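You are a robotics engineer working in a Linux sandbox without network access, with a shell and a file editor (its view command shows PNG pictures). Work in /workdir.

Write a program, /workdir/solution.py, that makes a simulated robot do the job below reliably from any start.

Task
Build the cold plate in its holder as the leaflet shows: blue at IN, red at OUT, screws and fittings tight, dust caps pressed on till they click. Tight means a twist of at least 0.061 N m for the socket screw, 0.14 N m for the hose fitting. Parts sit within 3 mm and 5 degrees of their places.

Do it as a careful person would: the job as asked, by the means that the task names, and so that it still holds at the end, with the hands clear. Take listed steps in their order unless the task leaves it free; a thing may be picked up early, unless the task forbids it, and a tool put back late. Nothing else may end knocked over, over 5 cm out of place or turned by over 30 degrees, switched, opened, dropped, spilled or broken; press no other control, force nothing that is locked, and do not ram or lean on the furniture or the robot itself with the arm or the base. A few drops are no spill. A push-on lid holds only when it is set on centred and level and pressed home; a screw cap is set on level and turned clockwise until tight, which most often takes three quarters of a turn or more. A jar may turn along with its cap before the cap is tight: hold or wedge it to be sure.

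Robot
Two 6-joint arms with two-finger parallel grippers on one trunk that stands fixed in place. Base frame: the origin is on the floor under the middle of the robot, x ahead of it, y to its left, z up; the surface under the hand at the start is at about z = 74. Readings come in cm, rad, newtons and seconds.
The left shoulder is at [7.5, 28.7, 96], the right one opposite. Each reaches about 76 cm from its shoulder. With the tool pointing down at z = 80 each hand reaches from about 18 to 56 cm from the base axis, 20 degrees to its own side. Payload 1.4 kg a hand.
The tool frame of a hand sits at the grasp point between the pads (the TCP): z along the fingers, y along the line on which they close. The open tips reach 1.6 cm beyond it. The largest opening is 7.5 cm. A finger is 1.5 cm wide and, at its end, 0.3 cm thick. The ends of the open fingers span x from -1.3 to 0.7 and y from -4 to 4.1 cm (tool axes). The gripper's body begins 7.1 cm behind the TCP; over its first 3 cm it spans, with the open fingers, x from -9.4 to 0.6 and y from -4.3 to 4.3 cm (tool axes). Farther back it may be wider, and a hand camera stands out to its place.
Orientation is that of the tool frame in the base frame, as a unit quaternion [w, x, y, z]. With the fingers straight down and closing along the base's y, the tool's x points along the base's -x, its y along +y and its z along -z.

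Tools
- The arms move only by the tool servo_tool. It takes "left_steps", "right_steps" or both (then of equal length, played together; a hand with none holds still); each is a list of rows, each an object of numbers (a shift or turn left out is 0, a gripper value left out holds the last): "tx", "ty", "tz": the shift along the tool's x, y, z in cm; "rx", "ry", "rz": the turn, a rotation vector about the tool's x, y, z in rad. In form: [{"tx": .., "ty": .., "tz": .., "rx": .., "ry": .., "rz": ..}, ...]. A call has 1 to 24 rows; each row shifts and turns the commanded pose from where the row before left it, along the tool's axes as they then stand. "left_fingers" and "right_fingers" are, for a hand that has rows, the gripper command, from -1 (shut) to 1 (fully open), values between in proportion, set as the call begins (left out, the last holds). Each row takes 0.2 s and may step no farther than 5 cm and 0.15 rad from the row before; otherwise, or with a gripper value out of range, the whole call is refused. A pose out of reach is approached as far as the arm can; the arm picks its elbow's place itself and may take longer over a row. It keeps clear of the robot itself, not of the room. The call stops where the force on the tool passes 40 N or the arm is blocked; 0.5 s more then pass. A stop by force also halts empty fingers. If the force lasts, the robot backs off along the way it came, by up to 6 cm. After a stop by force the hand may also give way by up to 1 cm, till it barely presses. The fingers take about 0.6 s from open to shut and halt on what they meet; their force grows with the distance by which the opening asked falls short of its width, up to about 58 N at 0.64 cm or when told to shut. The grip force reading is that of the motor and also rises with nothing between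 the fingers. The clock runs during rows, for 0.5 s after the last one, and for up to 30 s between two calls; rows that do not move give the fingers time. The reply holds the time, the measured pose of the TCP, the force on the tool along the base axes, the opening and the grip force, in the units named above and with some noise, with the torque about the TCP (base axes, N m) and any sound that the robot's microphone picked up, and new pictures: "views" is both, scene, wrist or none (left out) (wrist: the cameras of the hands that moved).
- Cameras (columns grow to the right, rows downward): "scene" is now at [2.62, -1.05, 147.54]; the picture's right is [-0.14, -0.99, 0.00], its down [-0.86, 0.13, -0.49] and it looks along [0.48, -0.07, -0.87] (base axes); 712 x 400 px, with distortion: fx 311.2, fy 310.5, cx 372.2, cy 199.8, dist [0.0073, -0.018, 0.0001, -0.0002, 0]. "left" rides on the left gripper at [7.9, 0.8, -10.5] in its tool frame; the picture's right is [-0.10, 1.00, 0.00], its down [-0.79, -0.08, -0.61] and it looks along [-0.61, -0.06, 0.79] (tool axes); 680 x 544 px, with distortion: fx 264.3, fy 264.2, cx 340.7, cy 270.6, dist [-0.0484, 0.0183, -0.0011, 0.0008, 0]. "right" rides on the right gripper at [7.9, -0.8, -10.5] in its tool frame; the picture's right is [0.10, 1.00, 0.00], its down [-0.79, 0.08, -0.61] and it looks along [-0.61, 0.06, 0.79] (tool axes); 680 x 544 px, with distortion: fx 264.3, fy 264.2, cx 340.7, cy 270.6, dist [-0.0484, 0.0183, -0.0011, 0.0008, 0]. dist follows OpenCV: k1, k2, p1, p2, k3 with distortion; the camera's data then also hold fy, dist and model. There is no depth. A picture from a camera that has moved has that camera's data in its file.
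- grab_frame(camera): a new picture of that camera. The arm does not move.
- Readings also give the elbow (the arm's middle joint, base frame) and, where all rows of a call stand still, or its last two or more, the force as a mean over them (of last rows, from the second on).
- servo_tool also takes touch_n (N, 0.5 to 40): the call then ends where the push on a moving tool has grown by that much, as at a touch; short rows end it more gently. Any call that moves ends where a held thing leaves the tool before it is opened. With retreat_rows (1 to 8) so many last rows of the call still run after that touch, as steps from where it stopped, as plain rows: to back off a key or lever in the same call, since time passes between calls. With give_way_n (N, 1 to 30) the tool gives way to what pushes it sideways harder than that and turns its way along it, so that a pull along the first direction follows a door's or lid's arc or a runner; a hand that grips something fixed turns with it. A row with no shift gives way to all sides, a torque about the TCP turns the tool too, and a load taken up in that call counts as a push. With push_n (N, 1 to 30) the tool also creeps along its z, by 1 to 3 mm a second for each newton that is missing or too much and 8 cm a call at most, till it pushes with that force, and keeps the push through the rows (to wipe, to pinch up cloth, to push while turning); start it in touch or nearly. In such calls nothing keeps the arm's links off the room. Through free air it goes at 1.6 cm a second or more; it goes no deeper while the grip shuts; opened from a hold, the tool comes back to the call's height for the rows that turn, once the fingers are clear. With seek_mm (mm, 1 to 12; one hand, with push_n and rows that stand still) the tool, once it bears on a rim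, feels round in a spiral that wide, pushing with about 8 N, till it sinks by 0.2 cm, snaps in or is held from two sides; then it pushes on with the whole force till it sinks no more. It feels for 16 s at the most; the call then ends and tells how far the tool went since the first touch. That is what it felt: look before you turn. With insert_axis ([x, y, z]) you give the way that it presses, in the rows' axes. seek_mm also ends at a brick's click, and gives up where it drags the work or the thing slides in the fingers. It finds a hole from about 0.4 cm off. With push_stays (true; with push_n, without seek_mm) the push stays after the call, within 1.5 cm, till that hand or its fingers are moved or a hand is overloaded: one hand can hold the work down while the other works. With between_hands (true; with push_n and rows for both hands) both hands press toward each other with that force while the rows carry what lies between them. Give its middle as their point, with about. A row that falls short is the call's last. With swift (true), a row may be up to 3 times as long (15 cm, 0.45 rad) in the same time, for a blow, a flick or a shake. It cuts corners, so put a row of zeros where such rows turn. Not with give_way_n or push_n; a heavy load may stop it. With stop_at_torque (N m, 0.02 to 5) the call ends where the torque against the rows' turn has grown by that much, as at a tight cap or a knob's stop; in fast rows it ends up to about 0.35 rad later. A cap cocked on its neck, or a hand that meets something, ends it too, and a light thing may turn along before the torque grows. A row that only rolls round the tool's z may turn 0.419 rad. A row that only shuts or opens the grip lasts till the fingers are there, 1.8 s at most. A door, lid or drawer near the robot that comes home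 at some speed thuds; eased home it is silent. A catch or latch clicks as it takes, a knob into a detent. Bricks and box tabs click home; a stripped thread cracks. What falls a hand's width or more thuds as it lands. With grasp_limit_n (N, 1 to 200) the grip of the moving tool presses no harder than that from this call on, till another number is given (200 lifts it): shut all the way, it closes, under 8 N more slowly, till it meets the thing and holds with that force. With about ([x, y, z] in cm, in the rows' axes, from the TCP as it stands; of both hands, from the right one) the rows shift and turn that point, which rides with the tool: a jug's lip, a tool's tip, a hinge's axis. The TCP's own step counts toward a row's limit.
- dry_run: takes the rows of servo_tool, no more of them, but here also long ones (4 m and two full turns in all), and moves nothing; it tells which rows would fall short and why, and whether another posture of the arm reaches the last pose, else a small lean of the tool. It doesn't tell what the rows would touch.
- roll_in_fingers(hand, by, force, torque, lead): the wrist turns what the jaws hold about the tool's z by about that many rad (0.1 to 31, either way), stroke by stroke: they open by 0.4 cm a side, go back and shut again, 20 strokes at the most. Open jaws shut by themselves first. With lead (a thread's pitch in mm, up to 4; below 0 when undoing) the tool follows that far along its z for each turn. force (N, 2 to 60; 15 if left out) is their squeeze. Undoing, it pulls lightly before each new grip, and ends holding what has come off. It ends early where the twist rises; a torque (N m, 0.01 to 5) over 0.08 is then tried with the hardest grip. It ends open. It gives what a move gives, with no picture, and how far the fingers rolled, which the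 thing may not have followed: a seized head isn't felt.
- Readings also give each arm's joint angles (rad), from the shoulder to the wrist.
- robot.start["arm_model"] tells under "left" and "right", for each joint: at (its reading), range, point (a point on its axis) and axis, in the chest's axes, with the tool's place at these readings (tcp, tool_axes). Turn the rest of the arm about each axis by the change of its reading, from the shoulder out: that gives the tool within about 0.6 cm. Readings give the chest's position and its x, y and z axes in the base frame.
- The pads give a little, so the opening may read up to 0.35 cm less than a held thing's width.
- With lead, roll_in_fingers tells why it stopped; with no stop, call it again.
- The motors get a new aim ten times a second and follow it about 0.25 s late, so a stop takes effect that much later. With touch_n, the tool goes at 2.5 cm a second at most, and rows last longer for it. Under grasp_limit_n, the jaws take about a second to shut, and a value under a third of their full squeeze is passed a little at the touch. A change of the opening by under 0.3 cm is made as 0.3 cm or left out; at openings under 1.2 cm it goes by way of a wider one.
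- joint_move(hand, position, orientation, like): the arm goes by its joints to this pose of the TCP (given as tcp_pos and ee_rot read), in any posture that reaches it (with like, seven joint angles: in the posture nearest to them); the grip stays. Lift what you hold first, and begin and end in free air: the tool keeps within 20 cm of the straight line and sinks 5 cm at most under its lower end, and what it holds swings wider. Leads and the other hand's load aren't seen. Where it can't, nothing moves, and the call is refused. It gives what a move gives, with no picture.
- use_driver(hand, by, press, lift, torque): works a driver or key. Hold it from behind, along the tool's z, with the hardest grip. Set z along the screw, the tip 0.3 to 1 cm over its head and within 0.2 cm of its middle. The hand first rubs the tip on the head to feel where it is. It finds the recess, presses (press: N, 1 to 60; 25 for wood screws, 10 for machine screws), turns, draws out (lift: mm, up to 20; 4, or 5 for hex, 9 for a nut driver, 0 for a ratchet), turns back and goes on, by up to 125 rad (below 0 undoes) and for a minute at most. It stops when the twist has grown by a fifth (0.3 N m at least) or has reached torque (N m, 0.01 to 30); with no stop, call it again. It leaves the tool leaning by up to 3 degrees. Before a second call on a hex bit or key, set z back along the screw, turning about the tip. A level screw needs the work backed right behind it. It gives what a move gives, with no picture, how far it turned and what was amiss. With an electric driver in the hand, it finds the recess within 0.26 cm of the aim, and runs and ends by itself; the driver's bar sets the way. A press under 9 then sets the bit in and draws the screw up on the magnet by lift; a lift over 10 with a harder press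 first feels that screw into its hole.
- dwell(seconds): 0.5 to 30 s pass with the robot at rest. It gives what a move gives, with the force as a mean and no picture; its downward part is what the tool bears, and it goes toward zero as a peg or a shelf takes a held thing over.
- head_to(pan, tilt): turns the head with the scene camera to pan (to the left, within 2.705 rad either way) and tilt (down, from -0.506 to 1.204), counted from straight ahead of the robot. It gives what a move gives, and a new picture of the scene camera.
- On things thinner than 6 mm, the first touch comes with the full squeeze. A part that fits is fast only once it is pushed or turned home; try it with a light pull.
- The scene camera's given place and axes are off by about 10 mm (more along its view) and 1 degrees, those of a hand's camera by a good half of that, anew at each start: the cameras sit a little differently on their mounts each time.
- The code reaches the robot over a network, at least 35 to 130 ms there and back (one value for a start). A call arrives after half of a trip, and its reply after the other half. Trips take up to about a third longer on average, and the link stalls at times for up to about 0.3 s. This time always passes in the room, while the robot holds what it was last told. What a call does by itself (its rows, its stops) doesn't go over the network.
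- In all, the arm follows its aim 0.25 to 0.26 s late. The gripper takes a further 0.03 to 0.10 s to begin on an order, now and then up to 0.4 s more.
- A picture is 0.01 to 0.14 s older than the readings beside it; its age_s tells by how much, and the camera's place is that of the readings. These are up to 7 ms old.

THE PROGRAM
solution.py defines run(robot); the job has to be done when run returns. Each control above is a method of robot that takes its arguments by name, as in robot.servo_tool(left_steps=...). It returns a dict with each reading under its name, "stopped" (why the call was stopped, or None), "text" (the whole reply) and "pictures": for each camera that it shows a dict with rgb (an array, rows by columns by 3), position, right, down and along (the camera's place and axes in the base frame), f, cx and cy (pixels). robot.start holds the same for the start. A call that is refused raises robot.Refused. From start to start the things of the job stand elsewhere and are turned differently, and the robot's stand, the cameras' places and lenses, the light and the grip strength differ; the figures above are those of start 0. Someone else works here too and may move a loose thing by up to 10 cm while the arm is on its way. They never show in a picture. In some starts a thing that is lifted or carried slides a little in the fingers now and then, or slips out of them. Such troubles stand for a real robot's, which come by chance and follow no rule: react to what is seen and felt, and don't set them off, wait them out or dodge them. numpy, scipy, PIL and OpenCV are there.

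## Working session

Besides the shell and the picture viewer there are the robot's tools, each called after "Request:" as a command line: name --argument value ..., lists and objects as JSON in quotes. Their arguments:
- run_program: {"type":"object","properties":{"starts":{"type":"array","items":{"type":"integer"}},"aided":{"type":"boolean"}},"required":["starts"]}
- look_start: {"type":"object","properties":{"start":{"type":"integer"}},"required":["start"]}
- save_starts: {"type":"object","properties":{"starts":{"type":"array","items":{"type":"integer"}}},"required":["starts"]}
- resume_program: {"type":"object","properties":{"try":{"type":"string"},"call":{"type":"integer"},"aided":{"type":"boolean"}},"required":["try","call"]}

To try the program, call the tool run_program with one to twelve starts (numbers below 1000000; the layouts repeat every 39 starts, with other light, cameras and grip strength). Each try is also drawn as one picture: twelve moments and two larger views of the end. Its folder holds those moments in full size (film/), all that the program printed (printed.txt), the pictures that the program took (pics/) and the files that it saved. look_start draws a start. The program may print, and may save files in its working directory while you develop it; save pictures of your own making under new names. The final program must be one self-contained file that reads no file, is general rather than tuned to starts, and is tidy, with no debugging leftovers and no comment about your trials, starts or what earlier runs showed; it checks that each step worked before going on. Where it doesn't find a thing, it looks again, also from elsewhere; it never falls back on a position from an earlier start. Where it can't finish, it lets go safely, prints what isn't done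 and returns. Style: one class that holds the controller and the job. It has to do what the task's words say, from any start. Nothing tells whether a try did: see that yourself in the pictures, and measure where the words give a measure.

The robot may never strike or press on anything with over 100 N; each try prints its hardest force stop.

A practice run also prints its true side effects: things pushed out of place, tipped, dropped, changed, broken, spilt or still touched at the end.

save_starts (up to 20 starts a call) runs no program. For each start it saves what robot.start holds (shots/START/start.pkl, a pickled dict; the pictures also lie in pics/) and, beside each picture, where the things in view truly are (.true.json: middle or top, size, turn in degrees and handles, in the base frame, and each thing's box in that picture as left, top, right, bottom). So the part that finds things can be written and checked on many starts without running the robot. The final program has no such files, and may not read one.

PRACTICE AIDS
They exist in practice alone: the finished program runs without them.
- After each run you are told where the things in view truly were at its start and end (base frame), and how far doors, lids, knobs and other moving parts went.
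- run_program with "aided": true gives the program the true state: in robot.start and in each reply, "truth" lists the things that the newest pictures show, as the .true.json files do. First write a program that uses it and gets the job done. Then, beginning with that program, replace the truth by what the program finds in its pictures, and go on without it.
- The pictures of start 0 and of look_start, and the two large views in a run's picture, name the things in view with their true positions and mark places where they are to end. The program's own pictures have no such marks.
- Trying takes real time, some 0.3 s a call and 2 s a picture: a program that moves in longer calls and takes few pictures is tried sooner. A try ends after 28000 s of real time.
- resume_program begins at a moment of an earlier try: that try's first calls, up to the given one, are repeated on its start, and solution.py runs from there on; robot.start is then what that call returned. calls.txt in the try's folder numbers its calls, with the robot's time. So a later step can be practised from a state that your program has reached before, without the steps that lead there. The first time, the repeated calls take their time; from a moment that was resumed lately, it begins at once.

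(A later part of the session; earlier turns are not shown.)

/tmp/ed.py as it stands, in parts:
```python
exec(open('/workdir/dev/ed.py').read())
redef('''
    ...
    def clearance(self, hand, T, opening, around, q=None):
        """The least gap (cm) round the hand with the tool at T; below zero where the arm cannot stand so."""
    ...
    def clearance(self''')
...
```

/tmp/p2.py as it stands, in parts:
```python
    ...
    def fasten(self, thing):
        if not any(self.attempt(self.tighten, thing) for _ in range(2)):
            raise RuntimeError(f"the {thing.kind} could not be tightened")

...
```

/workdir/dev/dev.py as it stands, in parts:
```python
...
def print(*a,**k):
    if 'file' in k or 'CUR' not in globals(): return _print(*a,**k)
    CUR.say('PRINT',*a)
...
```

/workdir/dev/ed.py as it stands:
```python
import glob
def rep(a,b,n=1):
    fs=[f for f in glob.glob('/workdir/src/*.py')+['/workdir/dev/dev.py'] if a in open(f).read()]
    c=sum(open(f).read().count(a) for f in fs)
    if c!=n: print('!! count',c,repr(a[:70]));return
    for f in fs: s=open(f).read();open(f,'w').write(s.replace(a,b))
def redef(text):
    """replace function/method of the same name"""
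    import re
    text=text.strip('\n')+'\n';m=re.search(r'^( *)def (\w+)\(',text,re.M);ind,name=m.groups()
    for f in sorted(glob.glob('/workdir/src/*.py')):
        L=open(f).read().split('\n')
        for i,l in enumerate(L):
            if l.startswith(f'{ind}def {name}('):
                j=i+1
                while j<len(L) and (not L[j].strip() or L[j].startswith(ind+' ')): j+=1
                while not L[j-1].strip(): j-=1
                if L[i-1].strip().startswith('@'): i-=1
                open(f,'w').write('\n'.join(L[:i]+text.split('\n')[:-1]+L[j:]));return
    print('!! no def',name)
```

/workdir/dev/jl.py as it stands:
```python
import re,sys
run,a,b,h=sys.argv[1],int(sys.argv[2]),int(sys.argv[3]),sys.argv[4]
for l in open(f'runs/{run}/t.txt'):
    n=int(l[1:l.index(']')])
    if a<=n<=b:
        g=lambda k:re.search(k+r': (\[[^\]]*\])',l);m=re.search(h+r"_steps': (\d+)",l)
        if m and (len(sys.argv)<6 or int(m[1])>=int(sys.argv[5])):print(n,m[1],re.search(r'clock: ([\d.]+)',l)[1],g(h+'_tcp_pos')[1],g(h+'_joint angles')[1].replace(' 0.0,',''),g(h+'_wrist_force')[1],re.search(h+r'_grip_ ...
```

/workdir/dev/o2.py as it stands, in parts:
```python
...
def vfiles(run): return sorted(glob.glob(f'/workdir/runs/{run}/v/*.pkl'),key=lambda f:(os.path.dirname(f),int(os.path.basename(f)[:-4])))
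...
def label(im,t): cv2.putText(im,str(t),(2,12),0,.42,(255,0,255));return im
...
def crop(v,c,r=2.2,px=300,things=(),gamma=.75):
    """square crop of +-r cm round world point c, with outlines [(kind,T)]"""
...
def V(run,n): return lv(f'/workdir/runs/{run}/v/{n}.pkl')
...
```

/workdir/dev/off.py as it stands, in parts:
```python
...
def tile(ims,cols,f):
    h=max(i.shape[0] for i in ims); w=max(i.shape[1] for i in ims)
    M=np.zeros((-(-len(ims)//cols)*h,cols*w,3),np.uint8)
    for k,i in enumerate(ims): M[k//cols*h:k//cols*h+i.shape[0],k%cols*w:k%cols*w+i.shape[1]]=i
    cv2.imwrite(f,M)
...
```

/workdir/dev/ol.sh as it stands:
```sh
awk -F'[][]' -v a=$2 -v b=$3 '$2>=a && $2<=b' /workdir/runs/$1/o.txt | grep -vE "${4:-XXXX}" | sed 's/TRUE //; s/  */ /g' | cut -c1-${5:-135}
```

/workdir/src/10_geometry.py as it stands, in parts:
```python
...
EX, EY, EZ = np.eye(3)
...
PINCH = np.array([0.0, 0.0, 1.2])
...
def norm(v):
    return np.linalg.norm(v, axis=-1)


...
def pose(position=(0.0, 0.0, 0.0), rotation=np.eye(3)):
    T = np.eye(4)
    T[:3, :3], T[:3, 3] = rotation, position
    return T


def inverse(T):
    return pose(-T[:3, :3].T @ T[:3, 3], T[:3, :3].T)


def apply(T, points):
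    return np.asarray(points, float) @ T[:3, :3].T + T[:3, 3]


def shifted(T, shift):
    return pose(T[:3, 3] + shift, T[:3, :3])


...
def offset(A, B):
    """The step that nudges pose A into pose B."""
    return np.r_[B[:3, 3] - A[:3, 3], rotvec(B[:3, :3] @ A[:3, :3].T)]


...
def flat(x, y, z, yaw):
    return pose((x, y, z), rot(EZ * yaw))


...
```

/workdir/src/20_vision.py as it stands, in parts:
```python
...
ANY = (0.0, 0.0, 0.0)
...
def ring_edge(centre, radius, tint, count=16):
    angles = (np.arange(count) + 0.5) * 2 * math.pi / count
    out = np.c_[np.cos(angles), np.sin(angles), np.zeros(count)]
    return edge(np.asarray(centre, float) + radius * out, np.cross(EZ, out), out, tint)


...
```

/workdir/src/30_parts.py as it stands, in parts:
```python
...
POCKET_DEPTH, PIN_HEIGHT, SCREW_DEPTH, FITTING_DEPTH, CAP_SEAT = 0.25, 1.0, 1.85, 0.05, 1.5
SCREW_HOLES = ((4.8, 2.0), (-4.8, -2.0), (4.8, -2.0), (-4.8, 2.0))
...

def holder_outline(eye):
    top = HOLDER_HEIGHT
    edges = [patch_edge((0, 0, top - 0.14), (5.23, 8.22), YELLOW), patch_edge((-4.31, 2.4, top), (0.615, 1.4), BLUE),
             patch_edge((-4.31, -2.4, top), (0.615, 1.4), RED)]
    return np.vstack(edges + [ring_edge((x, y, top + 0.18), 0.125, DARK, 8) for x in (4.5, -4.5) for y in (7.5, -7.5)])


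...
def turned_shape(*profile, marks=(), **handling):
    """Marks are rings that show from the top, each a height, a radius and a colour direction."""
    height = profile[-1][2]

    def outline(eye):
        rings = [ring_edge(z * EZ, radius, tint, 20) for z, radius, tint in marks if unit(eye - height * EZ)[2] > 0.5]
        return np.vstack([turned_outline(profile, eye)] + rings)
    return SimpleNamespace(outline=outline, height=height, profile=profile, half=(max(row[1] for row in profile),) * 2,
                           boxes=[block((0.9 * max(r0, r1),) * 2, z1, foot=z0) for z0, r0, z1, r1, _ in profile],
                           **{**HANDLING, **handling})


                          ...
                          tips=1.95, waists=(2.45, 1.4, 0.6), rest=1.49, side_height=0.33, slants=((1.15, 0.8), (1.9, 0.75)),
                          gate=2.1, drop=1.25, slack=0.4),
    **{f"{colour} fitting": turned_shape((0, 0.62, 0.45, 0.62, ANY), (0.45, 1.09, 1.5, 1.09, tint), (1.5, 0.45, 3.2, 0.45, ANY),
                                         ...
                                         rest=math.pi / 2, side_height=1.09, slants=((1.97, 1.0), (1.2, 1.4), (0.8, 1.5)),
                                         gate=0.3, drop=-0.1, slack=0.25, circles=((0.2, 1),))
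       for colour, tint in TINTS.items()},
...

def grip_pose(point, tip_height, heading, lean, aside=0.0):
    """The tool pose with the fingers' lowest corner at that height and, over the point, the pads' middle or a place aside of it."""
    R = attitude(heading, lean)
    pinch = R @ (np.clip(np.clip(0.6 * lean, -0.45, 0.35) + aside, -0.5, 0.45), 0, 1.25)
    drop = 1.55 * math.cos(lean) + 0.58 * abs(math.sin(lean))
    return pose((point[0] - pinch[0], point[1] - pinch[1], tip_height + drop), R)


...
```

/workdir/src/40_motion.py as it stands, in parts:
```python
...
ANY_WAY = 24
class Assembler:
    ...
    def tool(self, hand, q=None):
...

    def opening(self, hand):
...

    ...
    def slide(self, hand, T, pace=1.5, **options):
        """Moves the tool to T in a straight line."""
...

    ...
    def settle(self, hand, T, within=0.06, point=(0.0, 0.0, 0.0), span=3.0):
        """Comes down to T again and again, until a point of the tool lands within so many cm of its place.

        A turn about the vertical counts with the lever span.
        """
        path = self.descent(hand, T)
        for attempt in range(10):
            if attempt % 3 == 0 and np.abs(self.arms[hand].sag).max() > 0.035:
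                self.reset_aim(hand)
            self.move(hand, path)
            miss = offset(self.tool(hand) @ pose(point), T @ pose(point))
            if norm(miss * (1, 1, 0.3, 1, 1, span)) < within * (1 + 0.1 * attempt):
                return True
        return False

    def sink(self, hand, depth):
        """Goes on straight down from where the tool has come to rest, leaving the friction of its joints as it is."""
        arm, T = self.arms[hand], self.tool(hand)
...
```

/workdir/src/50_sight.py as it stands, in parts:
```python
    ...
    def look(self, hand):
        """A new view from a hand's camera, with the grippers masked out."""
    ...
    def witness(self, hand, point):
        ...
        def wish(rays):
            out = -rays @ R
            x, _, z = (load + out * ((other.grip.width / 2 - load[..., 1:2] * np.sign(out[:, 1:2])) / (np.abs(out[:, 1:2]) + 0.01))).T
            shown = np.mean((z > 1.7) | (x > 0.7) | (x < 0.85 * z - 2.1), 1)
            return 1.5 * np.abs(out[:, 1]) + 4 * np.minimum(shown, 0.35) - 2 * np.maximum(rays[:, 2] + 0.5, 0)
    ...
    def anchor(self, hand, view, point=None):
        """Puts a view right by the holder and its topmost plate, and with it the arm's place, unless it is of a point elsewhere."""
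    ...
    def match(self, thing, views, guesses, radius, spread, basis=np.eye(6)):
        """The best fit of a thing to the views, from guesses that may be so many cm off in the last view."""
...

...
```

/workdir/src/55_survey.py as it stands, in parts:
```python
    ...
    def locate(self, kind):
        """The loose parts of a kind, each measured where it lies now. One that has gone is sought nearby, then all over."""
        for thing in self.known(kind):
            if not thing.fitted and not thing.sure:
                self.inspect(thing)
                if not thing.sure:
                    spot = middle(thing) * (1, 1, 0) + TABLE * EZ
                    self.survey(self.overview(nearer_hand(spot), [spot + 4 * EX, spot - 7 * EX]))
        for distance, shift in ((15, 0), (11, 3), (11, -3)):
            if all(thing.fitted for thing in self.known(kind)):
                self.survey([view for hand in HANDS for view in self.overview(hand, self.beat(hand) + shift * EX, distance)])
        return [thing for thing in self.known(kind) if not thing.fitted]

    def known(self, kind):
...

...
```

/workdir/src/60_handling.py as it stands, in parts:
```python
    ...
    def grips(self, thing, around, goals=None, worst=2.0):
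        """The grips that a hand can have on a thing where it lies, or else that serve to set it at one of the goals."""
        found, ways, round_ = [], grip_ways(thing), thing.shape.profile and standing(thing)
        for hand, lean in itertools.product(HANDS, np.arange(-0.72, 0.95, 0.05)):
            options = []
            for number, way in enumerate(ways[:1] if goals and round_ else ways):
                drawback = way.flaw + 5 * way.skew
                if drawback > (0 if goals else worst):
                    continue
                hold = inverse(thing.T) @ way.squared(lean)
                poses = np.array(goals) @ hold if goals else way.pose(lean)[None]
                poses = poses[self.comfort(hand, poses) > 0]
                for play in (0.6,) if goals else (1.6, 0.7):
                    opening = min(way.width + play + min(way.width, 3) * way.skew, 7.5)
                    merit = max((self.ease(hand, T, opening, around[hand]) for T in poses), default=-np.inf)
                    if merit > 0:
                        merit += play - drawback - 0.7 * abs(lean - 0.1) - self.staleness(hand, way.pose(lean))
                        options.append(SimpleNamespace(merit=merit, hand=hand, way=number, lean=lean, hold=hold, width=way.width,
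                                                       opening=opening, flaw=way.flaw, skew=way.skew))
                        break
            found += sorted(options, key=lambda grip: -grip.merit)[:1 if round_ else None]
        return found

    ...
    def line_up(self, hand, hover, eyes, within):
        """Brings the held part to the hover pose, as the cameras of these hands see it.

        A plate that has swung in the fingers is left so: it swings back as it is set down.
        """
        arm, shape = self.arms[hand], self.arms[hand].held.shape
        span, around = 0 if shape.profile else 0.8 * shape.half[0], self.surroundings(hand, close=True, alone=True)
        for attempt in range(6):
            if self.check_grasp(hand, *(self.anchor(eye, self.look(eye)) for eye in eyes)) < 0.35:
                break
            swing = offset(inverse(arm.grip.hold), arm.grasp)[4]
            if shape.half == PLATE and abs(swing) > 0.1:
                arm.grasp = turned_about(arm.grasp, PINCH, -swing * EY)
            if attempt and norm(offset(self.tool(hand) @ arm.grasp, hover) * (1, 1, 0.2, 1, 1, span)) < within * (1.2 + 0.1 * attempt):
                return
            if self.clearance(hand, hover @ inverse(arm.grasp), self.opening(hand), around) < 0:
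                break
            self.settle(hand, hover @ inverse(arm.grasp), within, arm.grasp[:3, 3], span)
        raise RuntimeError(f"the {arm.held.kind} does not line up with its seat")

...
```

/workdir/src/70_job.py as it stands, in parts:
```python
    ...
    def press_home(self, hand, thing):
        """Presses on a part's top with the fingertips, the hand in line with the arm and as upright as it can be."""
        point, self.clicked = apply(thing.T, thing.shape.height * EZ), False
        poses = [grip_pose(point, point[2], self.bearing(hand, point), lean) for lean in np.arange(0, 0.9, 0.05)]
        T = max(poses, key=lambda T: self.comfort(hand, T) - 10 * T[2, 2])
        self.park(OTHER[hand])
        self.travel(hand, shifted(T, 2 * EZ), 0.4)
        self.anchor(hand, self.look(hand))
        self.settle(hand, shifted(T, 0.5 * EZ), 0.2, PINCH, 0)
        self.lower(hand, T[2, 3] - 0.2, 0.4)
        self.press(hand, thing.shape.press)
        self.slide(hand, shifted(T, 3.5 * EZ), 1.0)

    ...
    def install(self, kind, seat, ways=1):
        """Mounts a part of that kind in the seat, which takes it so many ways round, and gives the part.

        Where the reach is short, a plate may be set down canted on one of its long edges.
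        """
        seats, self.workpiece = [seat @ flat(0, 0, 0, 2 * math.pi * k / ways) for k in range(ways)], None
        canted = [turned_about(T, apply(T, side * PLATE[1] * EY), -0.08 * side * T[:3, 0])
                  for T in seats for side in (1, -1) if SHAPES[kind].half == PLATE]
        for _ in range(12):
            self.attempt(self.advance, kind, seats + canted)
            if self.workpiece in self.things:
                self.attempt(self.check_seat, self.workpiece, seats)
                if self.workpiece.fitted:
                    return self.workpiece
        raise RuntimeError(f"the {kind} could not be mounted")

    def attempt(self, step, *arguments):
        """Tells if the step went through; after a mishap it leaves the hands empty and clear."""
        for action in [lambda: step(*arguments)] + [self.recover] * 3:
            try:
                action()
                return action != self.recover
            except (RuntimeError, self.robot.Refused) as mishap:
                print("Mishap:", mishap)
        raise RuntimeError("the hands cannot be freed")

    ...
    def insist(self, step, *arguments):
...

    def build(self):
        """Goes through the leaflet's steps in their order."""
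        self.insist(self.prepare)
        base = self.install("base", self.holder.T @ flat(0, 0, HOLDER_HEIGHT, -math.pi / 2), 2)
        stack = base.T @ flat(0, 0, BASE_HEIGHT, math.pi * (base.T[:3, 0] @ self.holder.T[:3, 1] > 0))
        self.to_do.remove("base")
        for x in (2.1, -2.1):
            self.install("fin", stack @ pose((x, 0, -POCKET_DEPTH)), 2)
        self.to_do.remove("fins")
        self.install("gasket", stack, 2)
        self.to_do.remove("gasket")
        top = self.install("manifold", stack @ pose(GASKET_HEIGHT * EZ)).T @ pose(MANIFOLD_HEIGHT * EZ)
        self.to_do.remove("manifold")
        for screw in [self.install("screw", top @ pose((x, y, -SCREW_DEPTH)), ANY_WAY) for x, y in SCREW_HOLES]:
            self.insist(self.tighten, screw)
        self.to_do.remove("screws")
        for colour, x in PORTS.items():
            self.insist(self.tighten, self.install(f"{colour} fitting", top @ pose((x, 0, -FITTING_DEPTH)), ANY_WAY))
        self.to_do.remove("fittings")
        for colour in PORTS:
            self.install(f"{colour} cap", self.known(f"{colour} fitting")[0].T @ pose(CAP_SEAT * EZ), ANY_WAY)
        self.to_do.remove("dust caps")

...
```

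```bash
cd /workdir; cat > /tmp/ed1.py <<'E'
exec(open('/workdir/dev/ed.py').read())
rep('gate=2.1, drop=1.25','gate=2.22, drop=1.25')
rep('gate=0.3, drop=-0.1','gate=0.45, drop=-0.1')
rep('''            if norm(miss * (1, 1, 0.3, 1, 1, span)) < within * (1 + 0.1 * attempt):
                return True
        return False
''','''            if norm(miss * (1, 1, 0.3, 1, 1, span)) < within * (1 + 0.1 * attempt):
                return True
            if attempt > 3 and norm(miss[:3]) > 0.8:
                raise RuntimeError(f"the {hand} hand is held off its aim")
        return False
''')
rep('''            if self.clearance(hand, hover @ inverse(arm.grasp), self.opening(hand), around) < 0:
                break
            self.settle(hand, hover @ inverse(arm.grasp), within, arm.grasp[:3, 3], span)
''','''            T = hover @ inverse(arm.grasp)
            if abs(swing) > 0.45 or self.clearance(hand, T, self.opening(hand), around) < 0:
                break
            if norm(offset(self.tool(hand), T)[3:]) > 0.1:
                self.slide(hand, shifted(T, 1.4 * EZ), 0.7)
            self.settle(hand, T, within, arm.grasp[:3, 3], span)
''')
E
python /tmp/ed1.py; bash dev/ol.sh 048_start145 1145 1260 'find|RESET' 150; bash dev/ol.sh 048_start104 440 520 'RESET' 150
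```

```text
[1147] inspect red fitting True 0.64 s0.0 (41.05,-3.99,75.12|y129.5 t90.0@134) d[ 2.23 -0.38 -0.15] y44.0 t90 z[73.7, 76.4]
[1147] plan red fitting (41.05,-3.99,75.12|y129.5 t90.0@134) right way0 lean-24 m6.97 f0.0 
[1151] settle True 1 calls -0.4 -2.2 0.8 -0.0 0.1 -0.4
[1155] settle True 3 calls -0.3 0.1 0.2 -0.1 0.1 -0.0
[1156] lower -0.02 1 calls
[1159] STOPPED stopped in row 5 (right hand): the held thing left the tool; the commanded pose is now the measured one
[1159] PRINT Mishap: the red fitting has slipped out of the fingers
[1165] inspect red fitting True 0.68 s0.0 (39.96,-3.49,75.83|y-42.9 t113.5@138) d[ 1.67 0.92 -1.93] y156.0 t114 z[73.2, 76.8]
[1165] plan red fitting (39.96,-3.49,75.83|y-42.9 t113.5@138) left way7 lean5 m7.32 f0.0 VIA (50.01,27.82,75.09|y90.1 t90.0@90)
[1170] settle True 1 calls 0.4 0.6 0.6 0.2 -0.2 -0.1
[1175] settle True 4 calls 1.0 0.2 0.9 -0.1 -0.1 -0.0
[1176] lower -0.13 1 calls
[1180] take False w2.45
[1185] inspect red fitting True 0.60 s0.0 (40.02,-3.12,75.40|y-49.1 t114.2@131) d[ 2.61 -0.88 2.55] y137.0 t114 z[73.3, 76.7]
[1185] plan red fitting (40.02,-3.12,75.40|y-49.1 t114.2@131) right way7 lean5 m7.32 f0.0 VIA (35.42,-29.03,75.09|y-104.8 t90.0@-105)
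[1189] settle True 1 calls -0.7 1.7 2.4 0.0 -0.1 -0.1
[1191] settle True 1 calls -0.9 0.1 0.6 -0.1 0.0 0.1
[1193] lower 0.18 2 calls
[1197] take False w2.45
[1201] inspect red fitting True 0.56 s0.0 (40.52,-3.66,75.04|y-52.1 t91.1@129) d[ 2.3 -0.77 0.9 ] y-147.0 t90 z[74.0, 76.2]
[1201] plan red fitting (40.52,-3.66,75.04|y-52.1 t91.1@129) right way0 lean-24 m5.26 f0.0 
[1205] settle True 1 calls -1.6 -1.0 1.3 -0.1 0.0 0.1
[1207] settle True 1 calls -0.5 -0.8 0.9 0.0 -0.1 -0.1
[1208] lower -0.03 1 calls
[1211] take True w0.86
[1215] witness True (57.96,8.33,85.42|y130.4 t140.2@-50)
[1217] grasp 0.74 2 0.1 -0.3 0.5 0.2 -1.4 -0.3 (52.10,0.63,78.73|y16.2 t1.2@-166) d[ 0.01 -0.01 -0.26] y180.0 t1 z[78.7, 81.9]
[1219] settle True 2 calls 0.2 -0.1 1.8 -0.2 0.2 -0.1
[1221] grasp 0.72 2 0.5 0.2 -0.7 -0.2 1.4 0.2 (51.95,0.51,77.75|y16.2 t1.8@9) d[ 0.7 -0.05 -0.54] y179.0 t3 z[77.7, 81.0]
[1227] settle True 6 calls -0.5 -0.0 0.7 -0.1 -0.2 -0.0
[1229] grasp 0.73 2 -0.1 -0.1 1.2 0.1 -0.7 -0.1 (52.10,0.52,77.66|y16.2 t1.0@-178) d[-0.05 0.01 -0.56] y179.0 t1 z[77.6, 80.9]
[1233] lower 0.06 4 calls
[1235] grasp 0.76 2 0.8 -0.1 -2.2 0.0 2.9 -0.0 (52.04,0.49,77.35|y15.5 t0.9@36) d[ 1.07 0.18 -0.53] y179.0 t2 z[77.3, 80.6]
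[1235] misfit 0.04 0.05 0.2 -0.3 0.5 -0.5 0.7 -0.8 d[ 1.07 0.18 -0.53] y179.0 t2 z[77.3, 80.6]
[1243] misfit 0.02 0.01 0.2 -0.1 0.1 -0.4 0.0 -0.0 d[ 1.24 0.03 -0.08] y179.0 t0 z[77.3, 80.5]
[1243] SEATED red fitting True [0.6, 0.58, 0.34, 0.61] d[ 1.44 -0.02 0. ] y179.0 t0 z[77.3, 80.5]
[1243] CHECKPOINT red fitting
[1243] strokes left 18 (51.76,0.32,79.24|y-143.0 t151.4@37)
[1256] settle True 11 calls -0.3 0.3 5.2 0.5 -0.3 -0.1
[1257] lower 0.52 1 calls
[1259] PRINT Mishap: the fingers have missed the red fitting
[440] misfit 0.02 -0.02 0.1 -0.1 -0.3 0.2 -0.6 -0.2 d[-0.17 0.35 0.1 ] y-90.0 t0 z[75.3, 76.6]
[440] SEATED fin True [0.8, 0.63, 0.41, 0.8] d[-0.23 0.33 -0.25] y-90.0 t0 z[75.3, 76.6]
[440] CHECKPOINT fin
[440] plan gasket (38.34,16.07,74.17|y-0.1 t1.4@-10) left way0 lean5 m7.32 f0.0 
[442] find True 0.88 (38.47,16.05,74.14|y-0.1 t1.0@-13)
[444] settle True 1 calls -0.4 0.3 -0.2 0.0 -0.2 -0.0
[445] find True 0.86 (38.53,16.13,74.10|y-0.0 t0.7@-20)
[448] settle True 3 calls 0.5 -0.3 0.1 0.0 -0.2 0.1
[450] lower 0.16 2 calls
[453] take True w5.55
[454] STOPPED stopped in row 15 (left hand): the held thing left the tool; the commanded pose is now the measured one
[454] PRINT Mishap: the gasket has slipped out of the fingers
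[460] inspect gasket False 0.35 s0.0 (37.97,2.28,81.45|y-88.8 t0.4@-9) d[ 53.12 34.84 -66.49] y-90.0 t17 z[74.0, 75.8]
[468] inspect gasket True 0.54 s0.0 (43.22,5.69,74.11|y89.0 t1.5@28) d[0.9 0.08 6.87] y-90.0 t17 z[74.0, 75.8]
[468] survey 2 views; missing []
[468] plan gasket (43.22,5.69,74.11|y89.0 t1.5@28) left way5 lean7 m7.32 f0.0 
[470] find True 0.42 (43.15,5.26,74.11|y88.9 t1.5@28)
[472] settle True 1 calls 0.9 0.8 5.9 -0.2 -0.3 0.3
[473] find True 0.43 (43.16,5.43,74.08|y88.9 t1.6@27)
[486] settle False 13 calls 0.9 -0.8 15.5 -0.3 -0.3 0.2
[486] PRINT Mishap: the fingers do not get round the gasket
[493] inspect gasket True 0.55 s0.0 (43.29,5.68,74.19|y89.1 t3.2@14) d[0.22 0.21 6.09] y-90.0 t17 z[74.0, 75.8]
[493] plan gasket (43.29,5.68,74.19|y89.1 t3.2@14) right way0 lean28 m7.07 f0.0 
[498] find False 0.37 (43.29,5.68,74.19|y89.1 t3.2@14)
[498] take False w7.18
[504] inspect gasket True 0.55 s0.0 (43.29,5.69,74.30|y89.3 t6.6@7) d[0.16 0.08 4.97] y-90.0 t17 z[74.0, 75.8]
[504] plan gasket (43.29,5.69,74.30|y89.3 t6.6@7) left way5 lean42 m6.30 f0.0 
[506] find False 0.34 (43.29,5.69,74.30|y89.3 t6.6@7)
[506] take False w7.18
[510] inspect gasket True 0.89 s0.0 (43.33,5.68,74.76|y89.2 t15.9@-1) d[-0.42 0.19 0.43] y-90.0 t17 z[74.0, 75.8]
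[510] plan gasket (43.33,5.68,74.76|y89.2 t15.9@-1) NONE
[510] plan blue cap (40.90,-10.95,74.96|y106.8 t89.2@104) right way0 lean5 m7.32 f0.0 VIA (23.38,4.96,74.70|y90.1 t90.0@90)
[513] find True 0.86 (40.91,-11.01,74.94|y106.9 t89.2@104)
[515] settle True 1 calls -0.7 -1.1 0.1 -0.3 0.1 0.1
[516] find True 0.88 (40.99,-11.11,74.92|y106.8 t89.2@104)
[519] settle True 3 calls -0.1 0.2 0.9 -0.1 0.0 -0.0
[520] lower -0.06 1 calls
```

```bash
cd /workdir; bash dev/ol.sh 048_start145 1243 1305 'find' 150; python dev/jl.py 048_start145 1243 1250 left; cat > /tmp/t6.py <<'E'
exec(open('/workdir/dev/o2.py').read())
ims=[]
def near(run,n): return min((int(os.path.basename(f)[:-4]) for f in vfiles(run)),key=lambda m:abs(m-n))
for run,n,r in ((145,1246,9),(145,1263,9),(145,1284,12),(104,509,11),(104,510,11),(154,1006,6),(154,1007,6),(154,1016,6)):
    run=f'048_start{run}';v=V(run,near(run,n));H=v.things[0][1][:3,3]+2*EZ
    ims.append(label(crop(v,H,r,320),f'{run[9:]} {v.n}'))
tile(ims,4,'/tmp/a.png')
E
python /tmp/t6.py
```

```text
[1243] misfit 0.02 0.01 0.2 -0.1 0.1 -0.4 0.0 -0.0 d[ 1.24 0.03 -0.08] y179.0 t0 z[77.3, 80.5]
[1243] SEATED red fitting True [0.6, 0.58, 0.34, 0.61] d[ 1.44 -0.02 0. ] y179.0 t0 z[77.3, 80.5]
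[1243] CHECKPOINT red fitting
[1243] strokes left 18 (51.76,0.32,79.24|y-143.0 t151.4@37)
[1249] RESET left 1 [-3 49 0 41 -7 4] [ -6 23 -6 36 -10 0] 0.2 0.0 3.2 0.1 -0.2 0.0
[1256] settle True 11 calls -0.3 0.3 5.2 0.5 -0.3 -0.1
[1257] lower 0.52 1 calls
[1259] PRINT Mishap: the fingers have missed the red fitting
[1261] strokes left 18 (51.76,0.32,79.24|y-143.0 t151.4@37)
[1267] settle True 4 calls 0.0 1.0 -2.4 0.0 0.3 0.1
[1267] lower -0.21 0 calls
[1276] RESET left 1 [ -2 197 -367 266 -41 -1] [ -3 50 -49 47 -41 -4] -0.2 0.4 1.0 0.1 -0.0 0.0
[1278] settle True 6 calls 0.0 0.4 -2.9 0.3 0.3 -0.0
[1278] lower -0.26 0 calls
[1280] PRINT Mishap: the fingers have missed the red fitting
[1282] strokes left 18 (51.76,0.32,79.24|y-143.0 t151.4@37)
[1292] settle True 8 calls -0.4 1.1 -2.5 -0.1 -0.0 0.2
[1292] lower -0.22 0 calls
[1294] PRINT Mishap: the fingers have missed the red fitting
[1296] strokes left 18 (51.76,0.32,79.24|y-143.0 t151.4@37)
[1300] settle True 2 calls -0.5 0.6 -2.0 0.3 0.2 -0.1
[1300] lower -0.17 0 calls
[1302] PRINT Mishap: the fingers have missed the red fitting
[1304] PRINT Stopped because the step '_fa' keeps failing. Not done: fittings, dust caps.
[1305] END ['fittings', 'dust caps']
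1244 5 2369.0 [53.53, -0.64, 84.13] [0.644, 1.222, 0.478, 1.185, 2.049, 1.194] [-7.3, 4.8, 2.0] 3.2
1246 4 2370.9 [53.62, -1.4, 81.03] [0.656, 1.241, 0.565, 1.073, 2.061, 1.203] [0.0, -1.3, 6.7] 3.2
1247 4 2372.3 [53.48, -1.36, 80.96] [0.658, 1.216, 0.618, 1.042, 2.059, 1.203] [-4.6, 3.2, 3.6] 3.2
1248 4 2373.8 [53.46, -1.41, 80.97] [0.654, 1.218, 0.613, 1.045, 2.049, 1.199] [3.8, -3.2, 6.8] 3.2
1250 4 2376.0 [53.39, -1.36, 80.93] [0.656, 1.237, 0.576, 1.073, 2.054, 1.203] [2.8, -3.8, 7.2] 3.2
```

View /tmp/a.png

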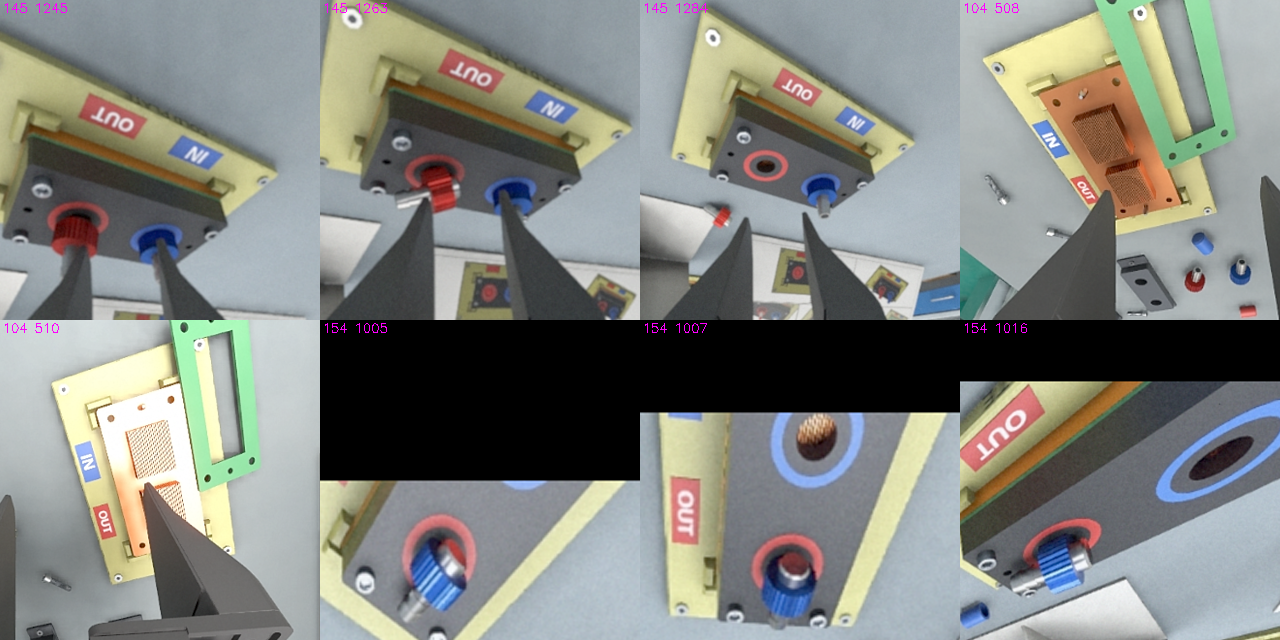

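```bash
cd /workdir; cat > /tmp/ed1.py <<'E'
exec(open('/workdir/dev/ed.py').read())
rep('''        self.anchor(hand, self.look(hand))
        for _ in range(int((max(run_in''','''        self.anchor(hand, self.look(hand))
        self.settle(hand, shifted(arc[0], 1.6 * EZ), 0.2, PINCH, 0)
        for _ in range(int((max(run_in''')
rep('''        seats, self.workpiece = [seat @ flat(0, 0, 0, 2 * math.pi * k / ways) for k in range(ways)], None
''','''        for thing in self.known(kind):
            if thing.fitted and norm(thing.T[:2, 3] - seat[:2, 3]) < 1:
                return thing
        seats, self.workpiece = [seat @ flat(0, 0, 0, 2 * math.pi * k / ways) for k in range(ways)], None
''')
rep('''    def attempt(self, step''','''    def fasten(self, kind, seat):
        """Has a screw or a fitting tight in its seat; one that falls over before its thread takes is put in again."""
        for _ in range(5):
            thing = self.install(kind, seat, ANY_WAY)
            if self.attempt(self.tighten, thing):
                return
            if thing.turned < 4:
                thing.fitted = False
                self.insist(self.check_seat, thing, [seat])
                thing.turned *= thing.fitted
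        raise RuntimeError(f"the {kind} could not be tightened")

    def attempt(self, step''')
rep('''        for screw in [self.install("screw", top @ pose((x, y, -SCREW_DEPTH)), ANY_WAY) for x, y in SCREW_HOLES]:
            self.insist(self.tighten, screw)
''','''        holes = [top @ pose((x, y, -SCREW_DEPTH)) for x, y in SCREW_HOLES]
        for hole in holes:
            self.install("screw", hole, ANY_WAY)
        for hole in holes:
            self.fasten("screw", hole)
''')
rep('''            self.insist(self.tighten, self.install(f"{colour} fitting", top @ pose((x, 0, -FITTING_DEPTH)), ANY_WAY))
''','''            self.fasten(f"{colour} fitting", top @ pose((x, 0, -FITTING_DEPTH)))
''')
E
python /tmp/ed1.py; cat > dev/ft.py <<'E'
import re,glob,sys
for f in sorted(sum((glob.glob(f'/workdir/runs/{r}_*/o.txt') for r in sys.argv[1:]),[])):
    ins={};n=ok=0
    for l in open(f):
        l=re.sub(' +',' ',l.strip())
        m=re.match(r'\[\d+\] inspect (.*?) True (\S+) s\S+ \((.*?)\|.*? t(.*?)@.*?d\[(.*?)\] \S+ t(\d+)',l)
        if m: ins[m[3]]=f"i{m[2]} e{[round(float(x)) for x in m[5].split()]} t{float(m[4]):.0f}={m[6]}".replace(', ',',')
        m=re.match(r'\[\d+\] plan (.*?) \((.*?)\|.*?\) (\w)\w+ (way.*?) m\S+ (\S+)',l)
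        if m:p=f"{m[1].split()[-1][:3]} {ins.get(m[2],'')} {m[3]} {m[4]} {m[5]}";fs=[];lo='';se=''
        m=re.match(r'\[\d+\] find \S+ (\S+)',l)
        if m:fs.append(m[1][1:])
        m=re.match(r'\[\d+\] lower (\S+)',l)
        if m:lo='lo'+m[1]
        m=re.match(r'\[(\d+)\] take (\w+)',l)
        if m:
            n+=1;ok+=m[2]=='True'
            if m[2]=='False' and lo:
                T={int(x[1:x.index(']')]):x for x in open(f.replace('o.txt','t.txt'))};h='left' if ' l way' in p else 'right'
                w=min(float(re.search(h+r'_grip_width: (\S+)',T[k])[1]) for k in range(int(m[1])-4,int(m[1])) if 'grip_width' in T[k])
                print(f.split('/')[-2][9:],m[1],p,*fs,lo,'w',w)
E
python dev/ft.py 048
```

```text
127 566 scr i0.79 e[1,4,-6] t66=85 r way0 lean-1 f0.0 .43 .44 lo-0.01 w 0.0
145 1180 fit i0.68 e[2,1,-2] t114=114 l way7 lean5 f0.0 .60 .65 lo-0.13 w 1.76
145 1197 fit i0.60 e[3,-1,3] t114=114 r way7 lean5 f0.0 .70 .74 lo0.18 w 2.05
154 892 fit i0.63 e[0,0,1] t90=90 r way7 lean5 f0.0 .79 .86 lo-0.23 w 2.02
82 608 scr i0.74 e[-1,0,-4] t65=85 r way0 lean-13 f0.0 .58 .53 lo-0.11 w 0.0
82 717 scr i0.67 e[8,-2,-4] t109=85 r way0 lean-1 f0.0 .46 .52 lo0.10 w 0.28
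82 736 scr i0.70 e[3,-3,-4] t109=85 l way0 lean25 f0.0 .60 .52 lo0.03 w 0.25
84 1316 fit i0.67 e[0,3,-2] t89=90 r way7 lean-18 f0.0 .62 .62 lo-0.13 w 2.0
84 1331 fit i0.62 e[1,2,-1] t90=90 r way7 lean-27 f0.0 .64 .64 lo-0.08 w 2.02
84 1346 fit i0.67 e[1,3,-1] t89=90 r way7 lean-15 f0.0 .65 .58 lo-0.03 w 2.0
```

```bash
cd /workdir; cat > /tmp/ed1.py <<'E'
exec(open('/workdir/dev/ed.py').read())
rep('''def holder_outline(eye):''','''def on_finger(x, z):
    """Tells for places in the tool frame if they lie within a finger's profile."""
    return (z < 1.7) & (x < 0.7) & (x > 0.85 * z - 2.1)


def holder_outline(eye):''')
rep('shown = np.mean((z > 1.7) | (x > 0.7) | (x < 0.85 * z - 2.1), 1)','shown = 1 - on_finger(x, z).mean(1)')
rep('''    return SimpleNamespace(outline=outline, height=height, profile=profile, half=(max(row[1] for row in profile),) * 2,
''','''    rims = np.vstack([ring_edge(z * EZ, radius, ANY, 16)[:, :3] for row in profile for z, radius in (row[:2], row[2:4])])
    return SimpleNamespace(outline=outline, height=height, profile=profile, half=(max(row[1] for row in profile),) * 2, rims=rims,
''')
rep('''def grip_pose(point''','''def fouls(shape, hold, width):
    """Tells if the fingers, closing to that width, meet a wider section of a turned part."""
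    x, y, z = apply(inverse(hold), shape.rims).T
    return np.any((np.abs(y) > width / 2 + 0.08) & on_finger(x, z))


def grip_pose(point''')
rep('''                poses = np.array(goals) @ hold if goals else way.pose(lean)[None]
''','''                if thing.shape.profile and fouls(thing.shape, hold, way.width):
                    continue
                poses = np.array(goals) @ hold if goals else way.pose(lean)[None]
''')
E
python /tmp/ed1.py; cat dev/ins.py | cut -c1-220; bash dev/ol.sh 048_start84 690 775 'settle|lower' 150 | grep -v "take\|find"; grep "inspect screw" runs/048_start{93,145,114,119,154}/o.txt | grep -v "t85 z\|t0 z" | cut -c 15-150
```

```text
# all recorded inspections: (run, kind, ok, score, T, view files, things, true distance)
exec(open('/workdir/dev/o2.py').read())
import re
def parse(l):
    x,y,z,yw,t,a=map(float,re.search(r'\(([-\d.]+),([-\d.]+),([-\d.]+)\|y([-\d.]+) t([-\d.]+)@([-\d.]+)\)',l).groups())
    if t>20: return pose((x,y,z),rot(EZ*rad(a))@rot(EY*rad(t)))
    return pose((x,y,z),rot(rad(t)*np.cross(EZ,rot(EZ*rad(a))[:,0]))@rot(EZ*rad(yw)))
def inspections(pat):
    for d in sorted(glob.glob(f'/workdir/runs/{pat}')):
        prev=0
        for l in open(d+'/o.txt'):
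            if not l.startswith('['):continue
            n=int(l[1:l.index(']')]);m=re.search(r'inspect (.*) (True|False) (\S+) s(\S+)',l)
            if m:
                vs=[k for k in range(max(prev+1,n-4),n+1) if os.path.exists(f'{d}/v/{k}.pkl')][-2:]
                td=re.search(r'TRUE d\[(.*?)\]',l);td=norm(np.array(td.group(1).split(),float))/10 if td else 99
                if vs: yield SimpleNamespace(run=os.path.basename(d),n=n,kind=m.group(1),ok=m.group(2)=='True',score=float(m.group(3)),T=parse(l),vs=vs,td=td)
            prev=n
def world(v):
    global CUR
    CUR=s=Dev(SimpleNamespace(start=START));s.say=lambda *a:None
    s.things=[make_thing(k,T,FIXTURES if k=='fixtures' else None) for k,T in v.things];s.holder=s.things[0];s.holder.fitted=True;return s
START=pickle.load(open('/workdir/shots/0/start.pkl','rb'))
[690] grasp 0.68 2 0.4 -0.1 0.1 0.1 -0.7 -0.1 (40.61,-13.32,76.63|y73.9 t0.8@-133) d[-0.49 0.26 1.19] y-142.0 t1 z[76.7, 79.4]
[690] misfit 0.11 1.13 1.0 0.6 11.3 0.6 -0.5 -0.1 d[-0.49 0.26 1.19] y-142.0 t1 z[76.7, 79.4]
[698] misfit 0.12 0.23 -1.7 1.1 2.3 7.1 4.0 0.0 d[1.11 0.42 0.29] y-144.0 t7 z[75.7, 78.5]
[698] SEATED screw True [0.49, 0.31, 0.21, 0.63] d[ 0.37 -0.21 2.5 ] y-144.0 t7 z[75.7, 78.5]
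[698] CHECKPOINT screw
[698] plan screw (23.89,-25.11,74.24|y-141.9 t85.3@-142) left way85 lean39 m2.27 f0.9 VIA (33.20,16.98,74.22|y45.0 t85.4@45)
[708] inspect screw True 0.66 s0.9 (23.89,-25.14,74.32|y-143.6 t85.2@-144) d[-0.25 -1.06 -1.35] y112.0 t85 z[73.7, 74.9]
[708] plan screw (23.89,-25.14,74.32|y-143.6 t85.2@-144) left way85 lean45 m0.87 f0.9 VIA (32.32,4.10,74.22|y-119.8 t85.4@-120)
[718] inspect screw True 0.75 s1.0 (23.88,-25.25,74.13|y-135.9 t85.7@-136) d[-1.31 1.38 0.68] y112.0 t85 z[73.7, 74.9]
[718] plan screw (23.88,-25.25,74.13|y-135.9 t85.7@-136) left way85 lean33 m-1.19 f0.9 VIA (33.20,24.48,74.22|y45.0 t85.4@45)
[722] RESET left 1 [ 0 -35 133 -73 -9 -7] [ -8 -13 35 -33 -5 -7] 0.6 -1.4 5.8 -0.4 -0.2 0.0
[730] inspect screw True 0.61 s0.8 (23.77,-25.28,74.22|y-132.6 t85.3@-133) d[-0.81 2.29 -0.3 ] y112.0 t85 z[73.7, 74.9]
[730] plan screw (23.77,-25.28,74.22|y-132.6 t85.3@-133) left way85 lean36 m-2.28 f0.9 VIA (40.98,26.77,74.22|y60.0 t85.4@60)
[740] inspect screw True 0.74 s0.8 (23.81,-25.39,74.17|y-145.9 t85.8@-146) d[0.85 1.02 0.28] y112.0 t85 z[73.7, 74.9]
[740] plan screw (23.81,-25.39,74.17|y-145.9 t85.8@-146) left way1 lean42 m-4.36 f0.2 VIA (41.30,24.23,74.22|y-74.8 t85.4@-75)
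[750] inspect screw True 0.63 s0.7 (23.58,-25.45,75.17|y36.0 t109.1@-144) d[ 2.34 1.68 -4.31] y112.0 t85 z[73.7, 74.9]
[750] plan screw (23.58,-25.45,75.17|y36.0 t109.1@-144) right way94 lean-7 m1.67 f1.1 VIA (28.47,-5.91,74.22|y-59.8 t85.4@-60)
[757] inspect screw True 0.69 s0.8 (23.84,-25.38,74.27|y-146.9 t85.1@-147) d[ 0.68 0.65 -0.8 ] y112.0 t85 z[73.7, 74.9]
[757] plan screw (23.84,-25.38,74.27|y-146.9 t85.1@-147) left way85 lean48 m-5.44 f0.9 VIA (40.98,29.27,74.22|y60.0 t85.4@60)
[767] inspect screw True 0.62 s0.7 (23.75,-25.70,75.15|y26.6 t109.1@-153) d[ 1.67 2.42 -4.11] y112.0 t85 z[73.7, 74.9]
[767] plan screw (23.75,-25.70,75.15|y26.6 t109.1@-153) right way12 lean-1 m-0.72 f0.6 VIA (23.80,-43.37,74.22|y75.1 t85.4@75)
93/o.txt:[102] inspect screw True 1.11 s0.0 (38.51,-18.27,74.25|y-147.4 t84.8@-147) TRUE d[ 0.64  1.12 -0.76] y106.0 t84 z[73.7, 75.0]
93/o.txt:[586] inspect screw True 0.75 s0.6 (36.78,-21.08,74.29|y-101.6 t65.4@-102) TRUE d[ 1.28  1.95 -5.54] y133.0 t84 z[73.7, 74.9]
93/o.txt:[611] inspect screw True 0.96 s0.4 (36.59,-20.84,74.15|y-97.5 t85.0@-98) TRUE d[2.28 0.87 0.28] y133.0 t84 z[73.7, 74.9]
93/o.txt:[623] inspect screw True 0.95 s0.5 (36.78,-20.93,74.25|y-97.6 t83.3@-98) TRUE d[ 0.45  1.73 -1.05] y133.0 t84 z[73.7, 74.9]
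145/o.txt:[110] inspect screw True 0.81 s0.6 (42.76,-10.69,74.31|y-120.2 t85.4@-120) TRUE d[-0.08  2.19 -1.2 ] y55.0 t84 z[73.8, 74.9]
114/o.txt:[103] inspect screw True 0.95 s0.6 (43.20,8.48,74.15|y35.4 t85.2@35) TRUE d[ 0.71 -0.16  0.39] y-145.0 t84 z[73.8, 74.9]
114/o.txt:[107] inspect screw False 0.00 s0.5 (43.28,8.42,74.18|y36.0 t85.4@36) TRUE d[-0.02  0.34  0.15] y-145.0 t84 z[73.8, 74.9]
```

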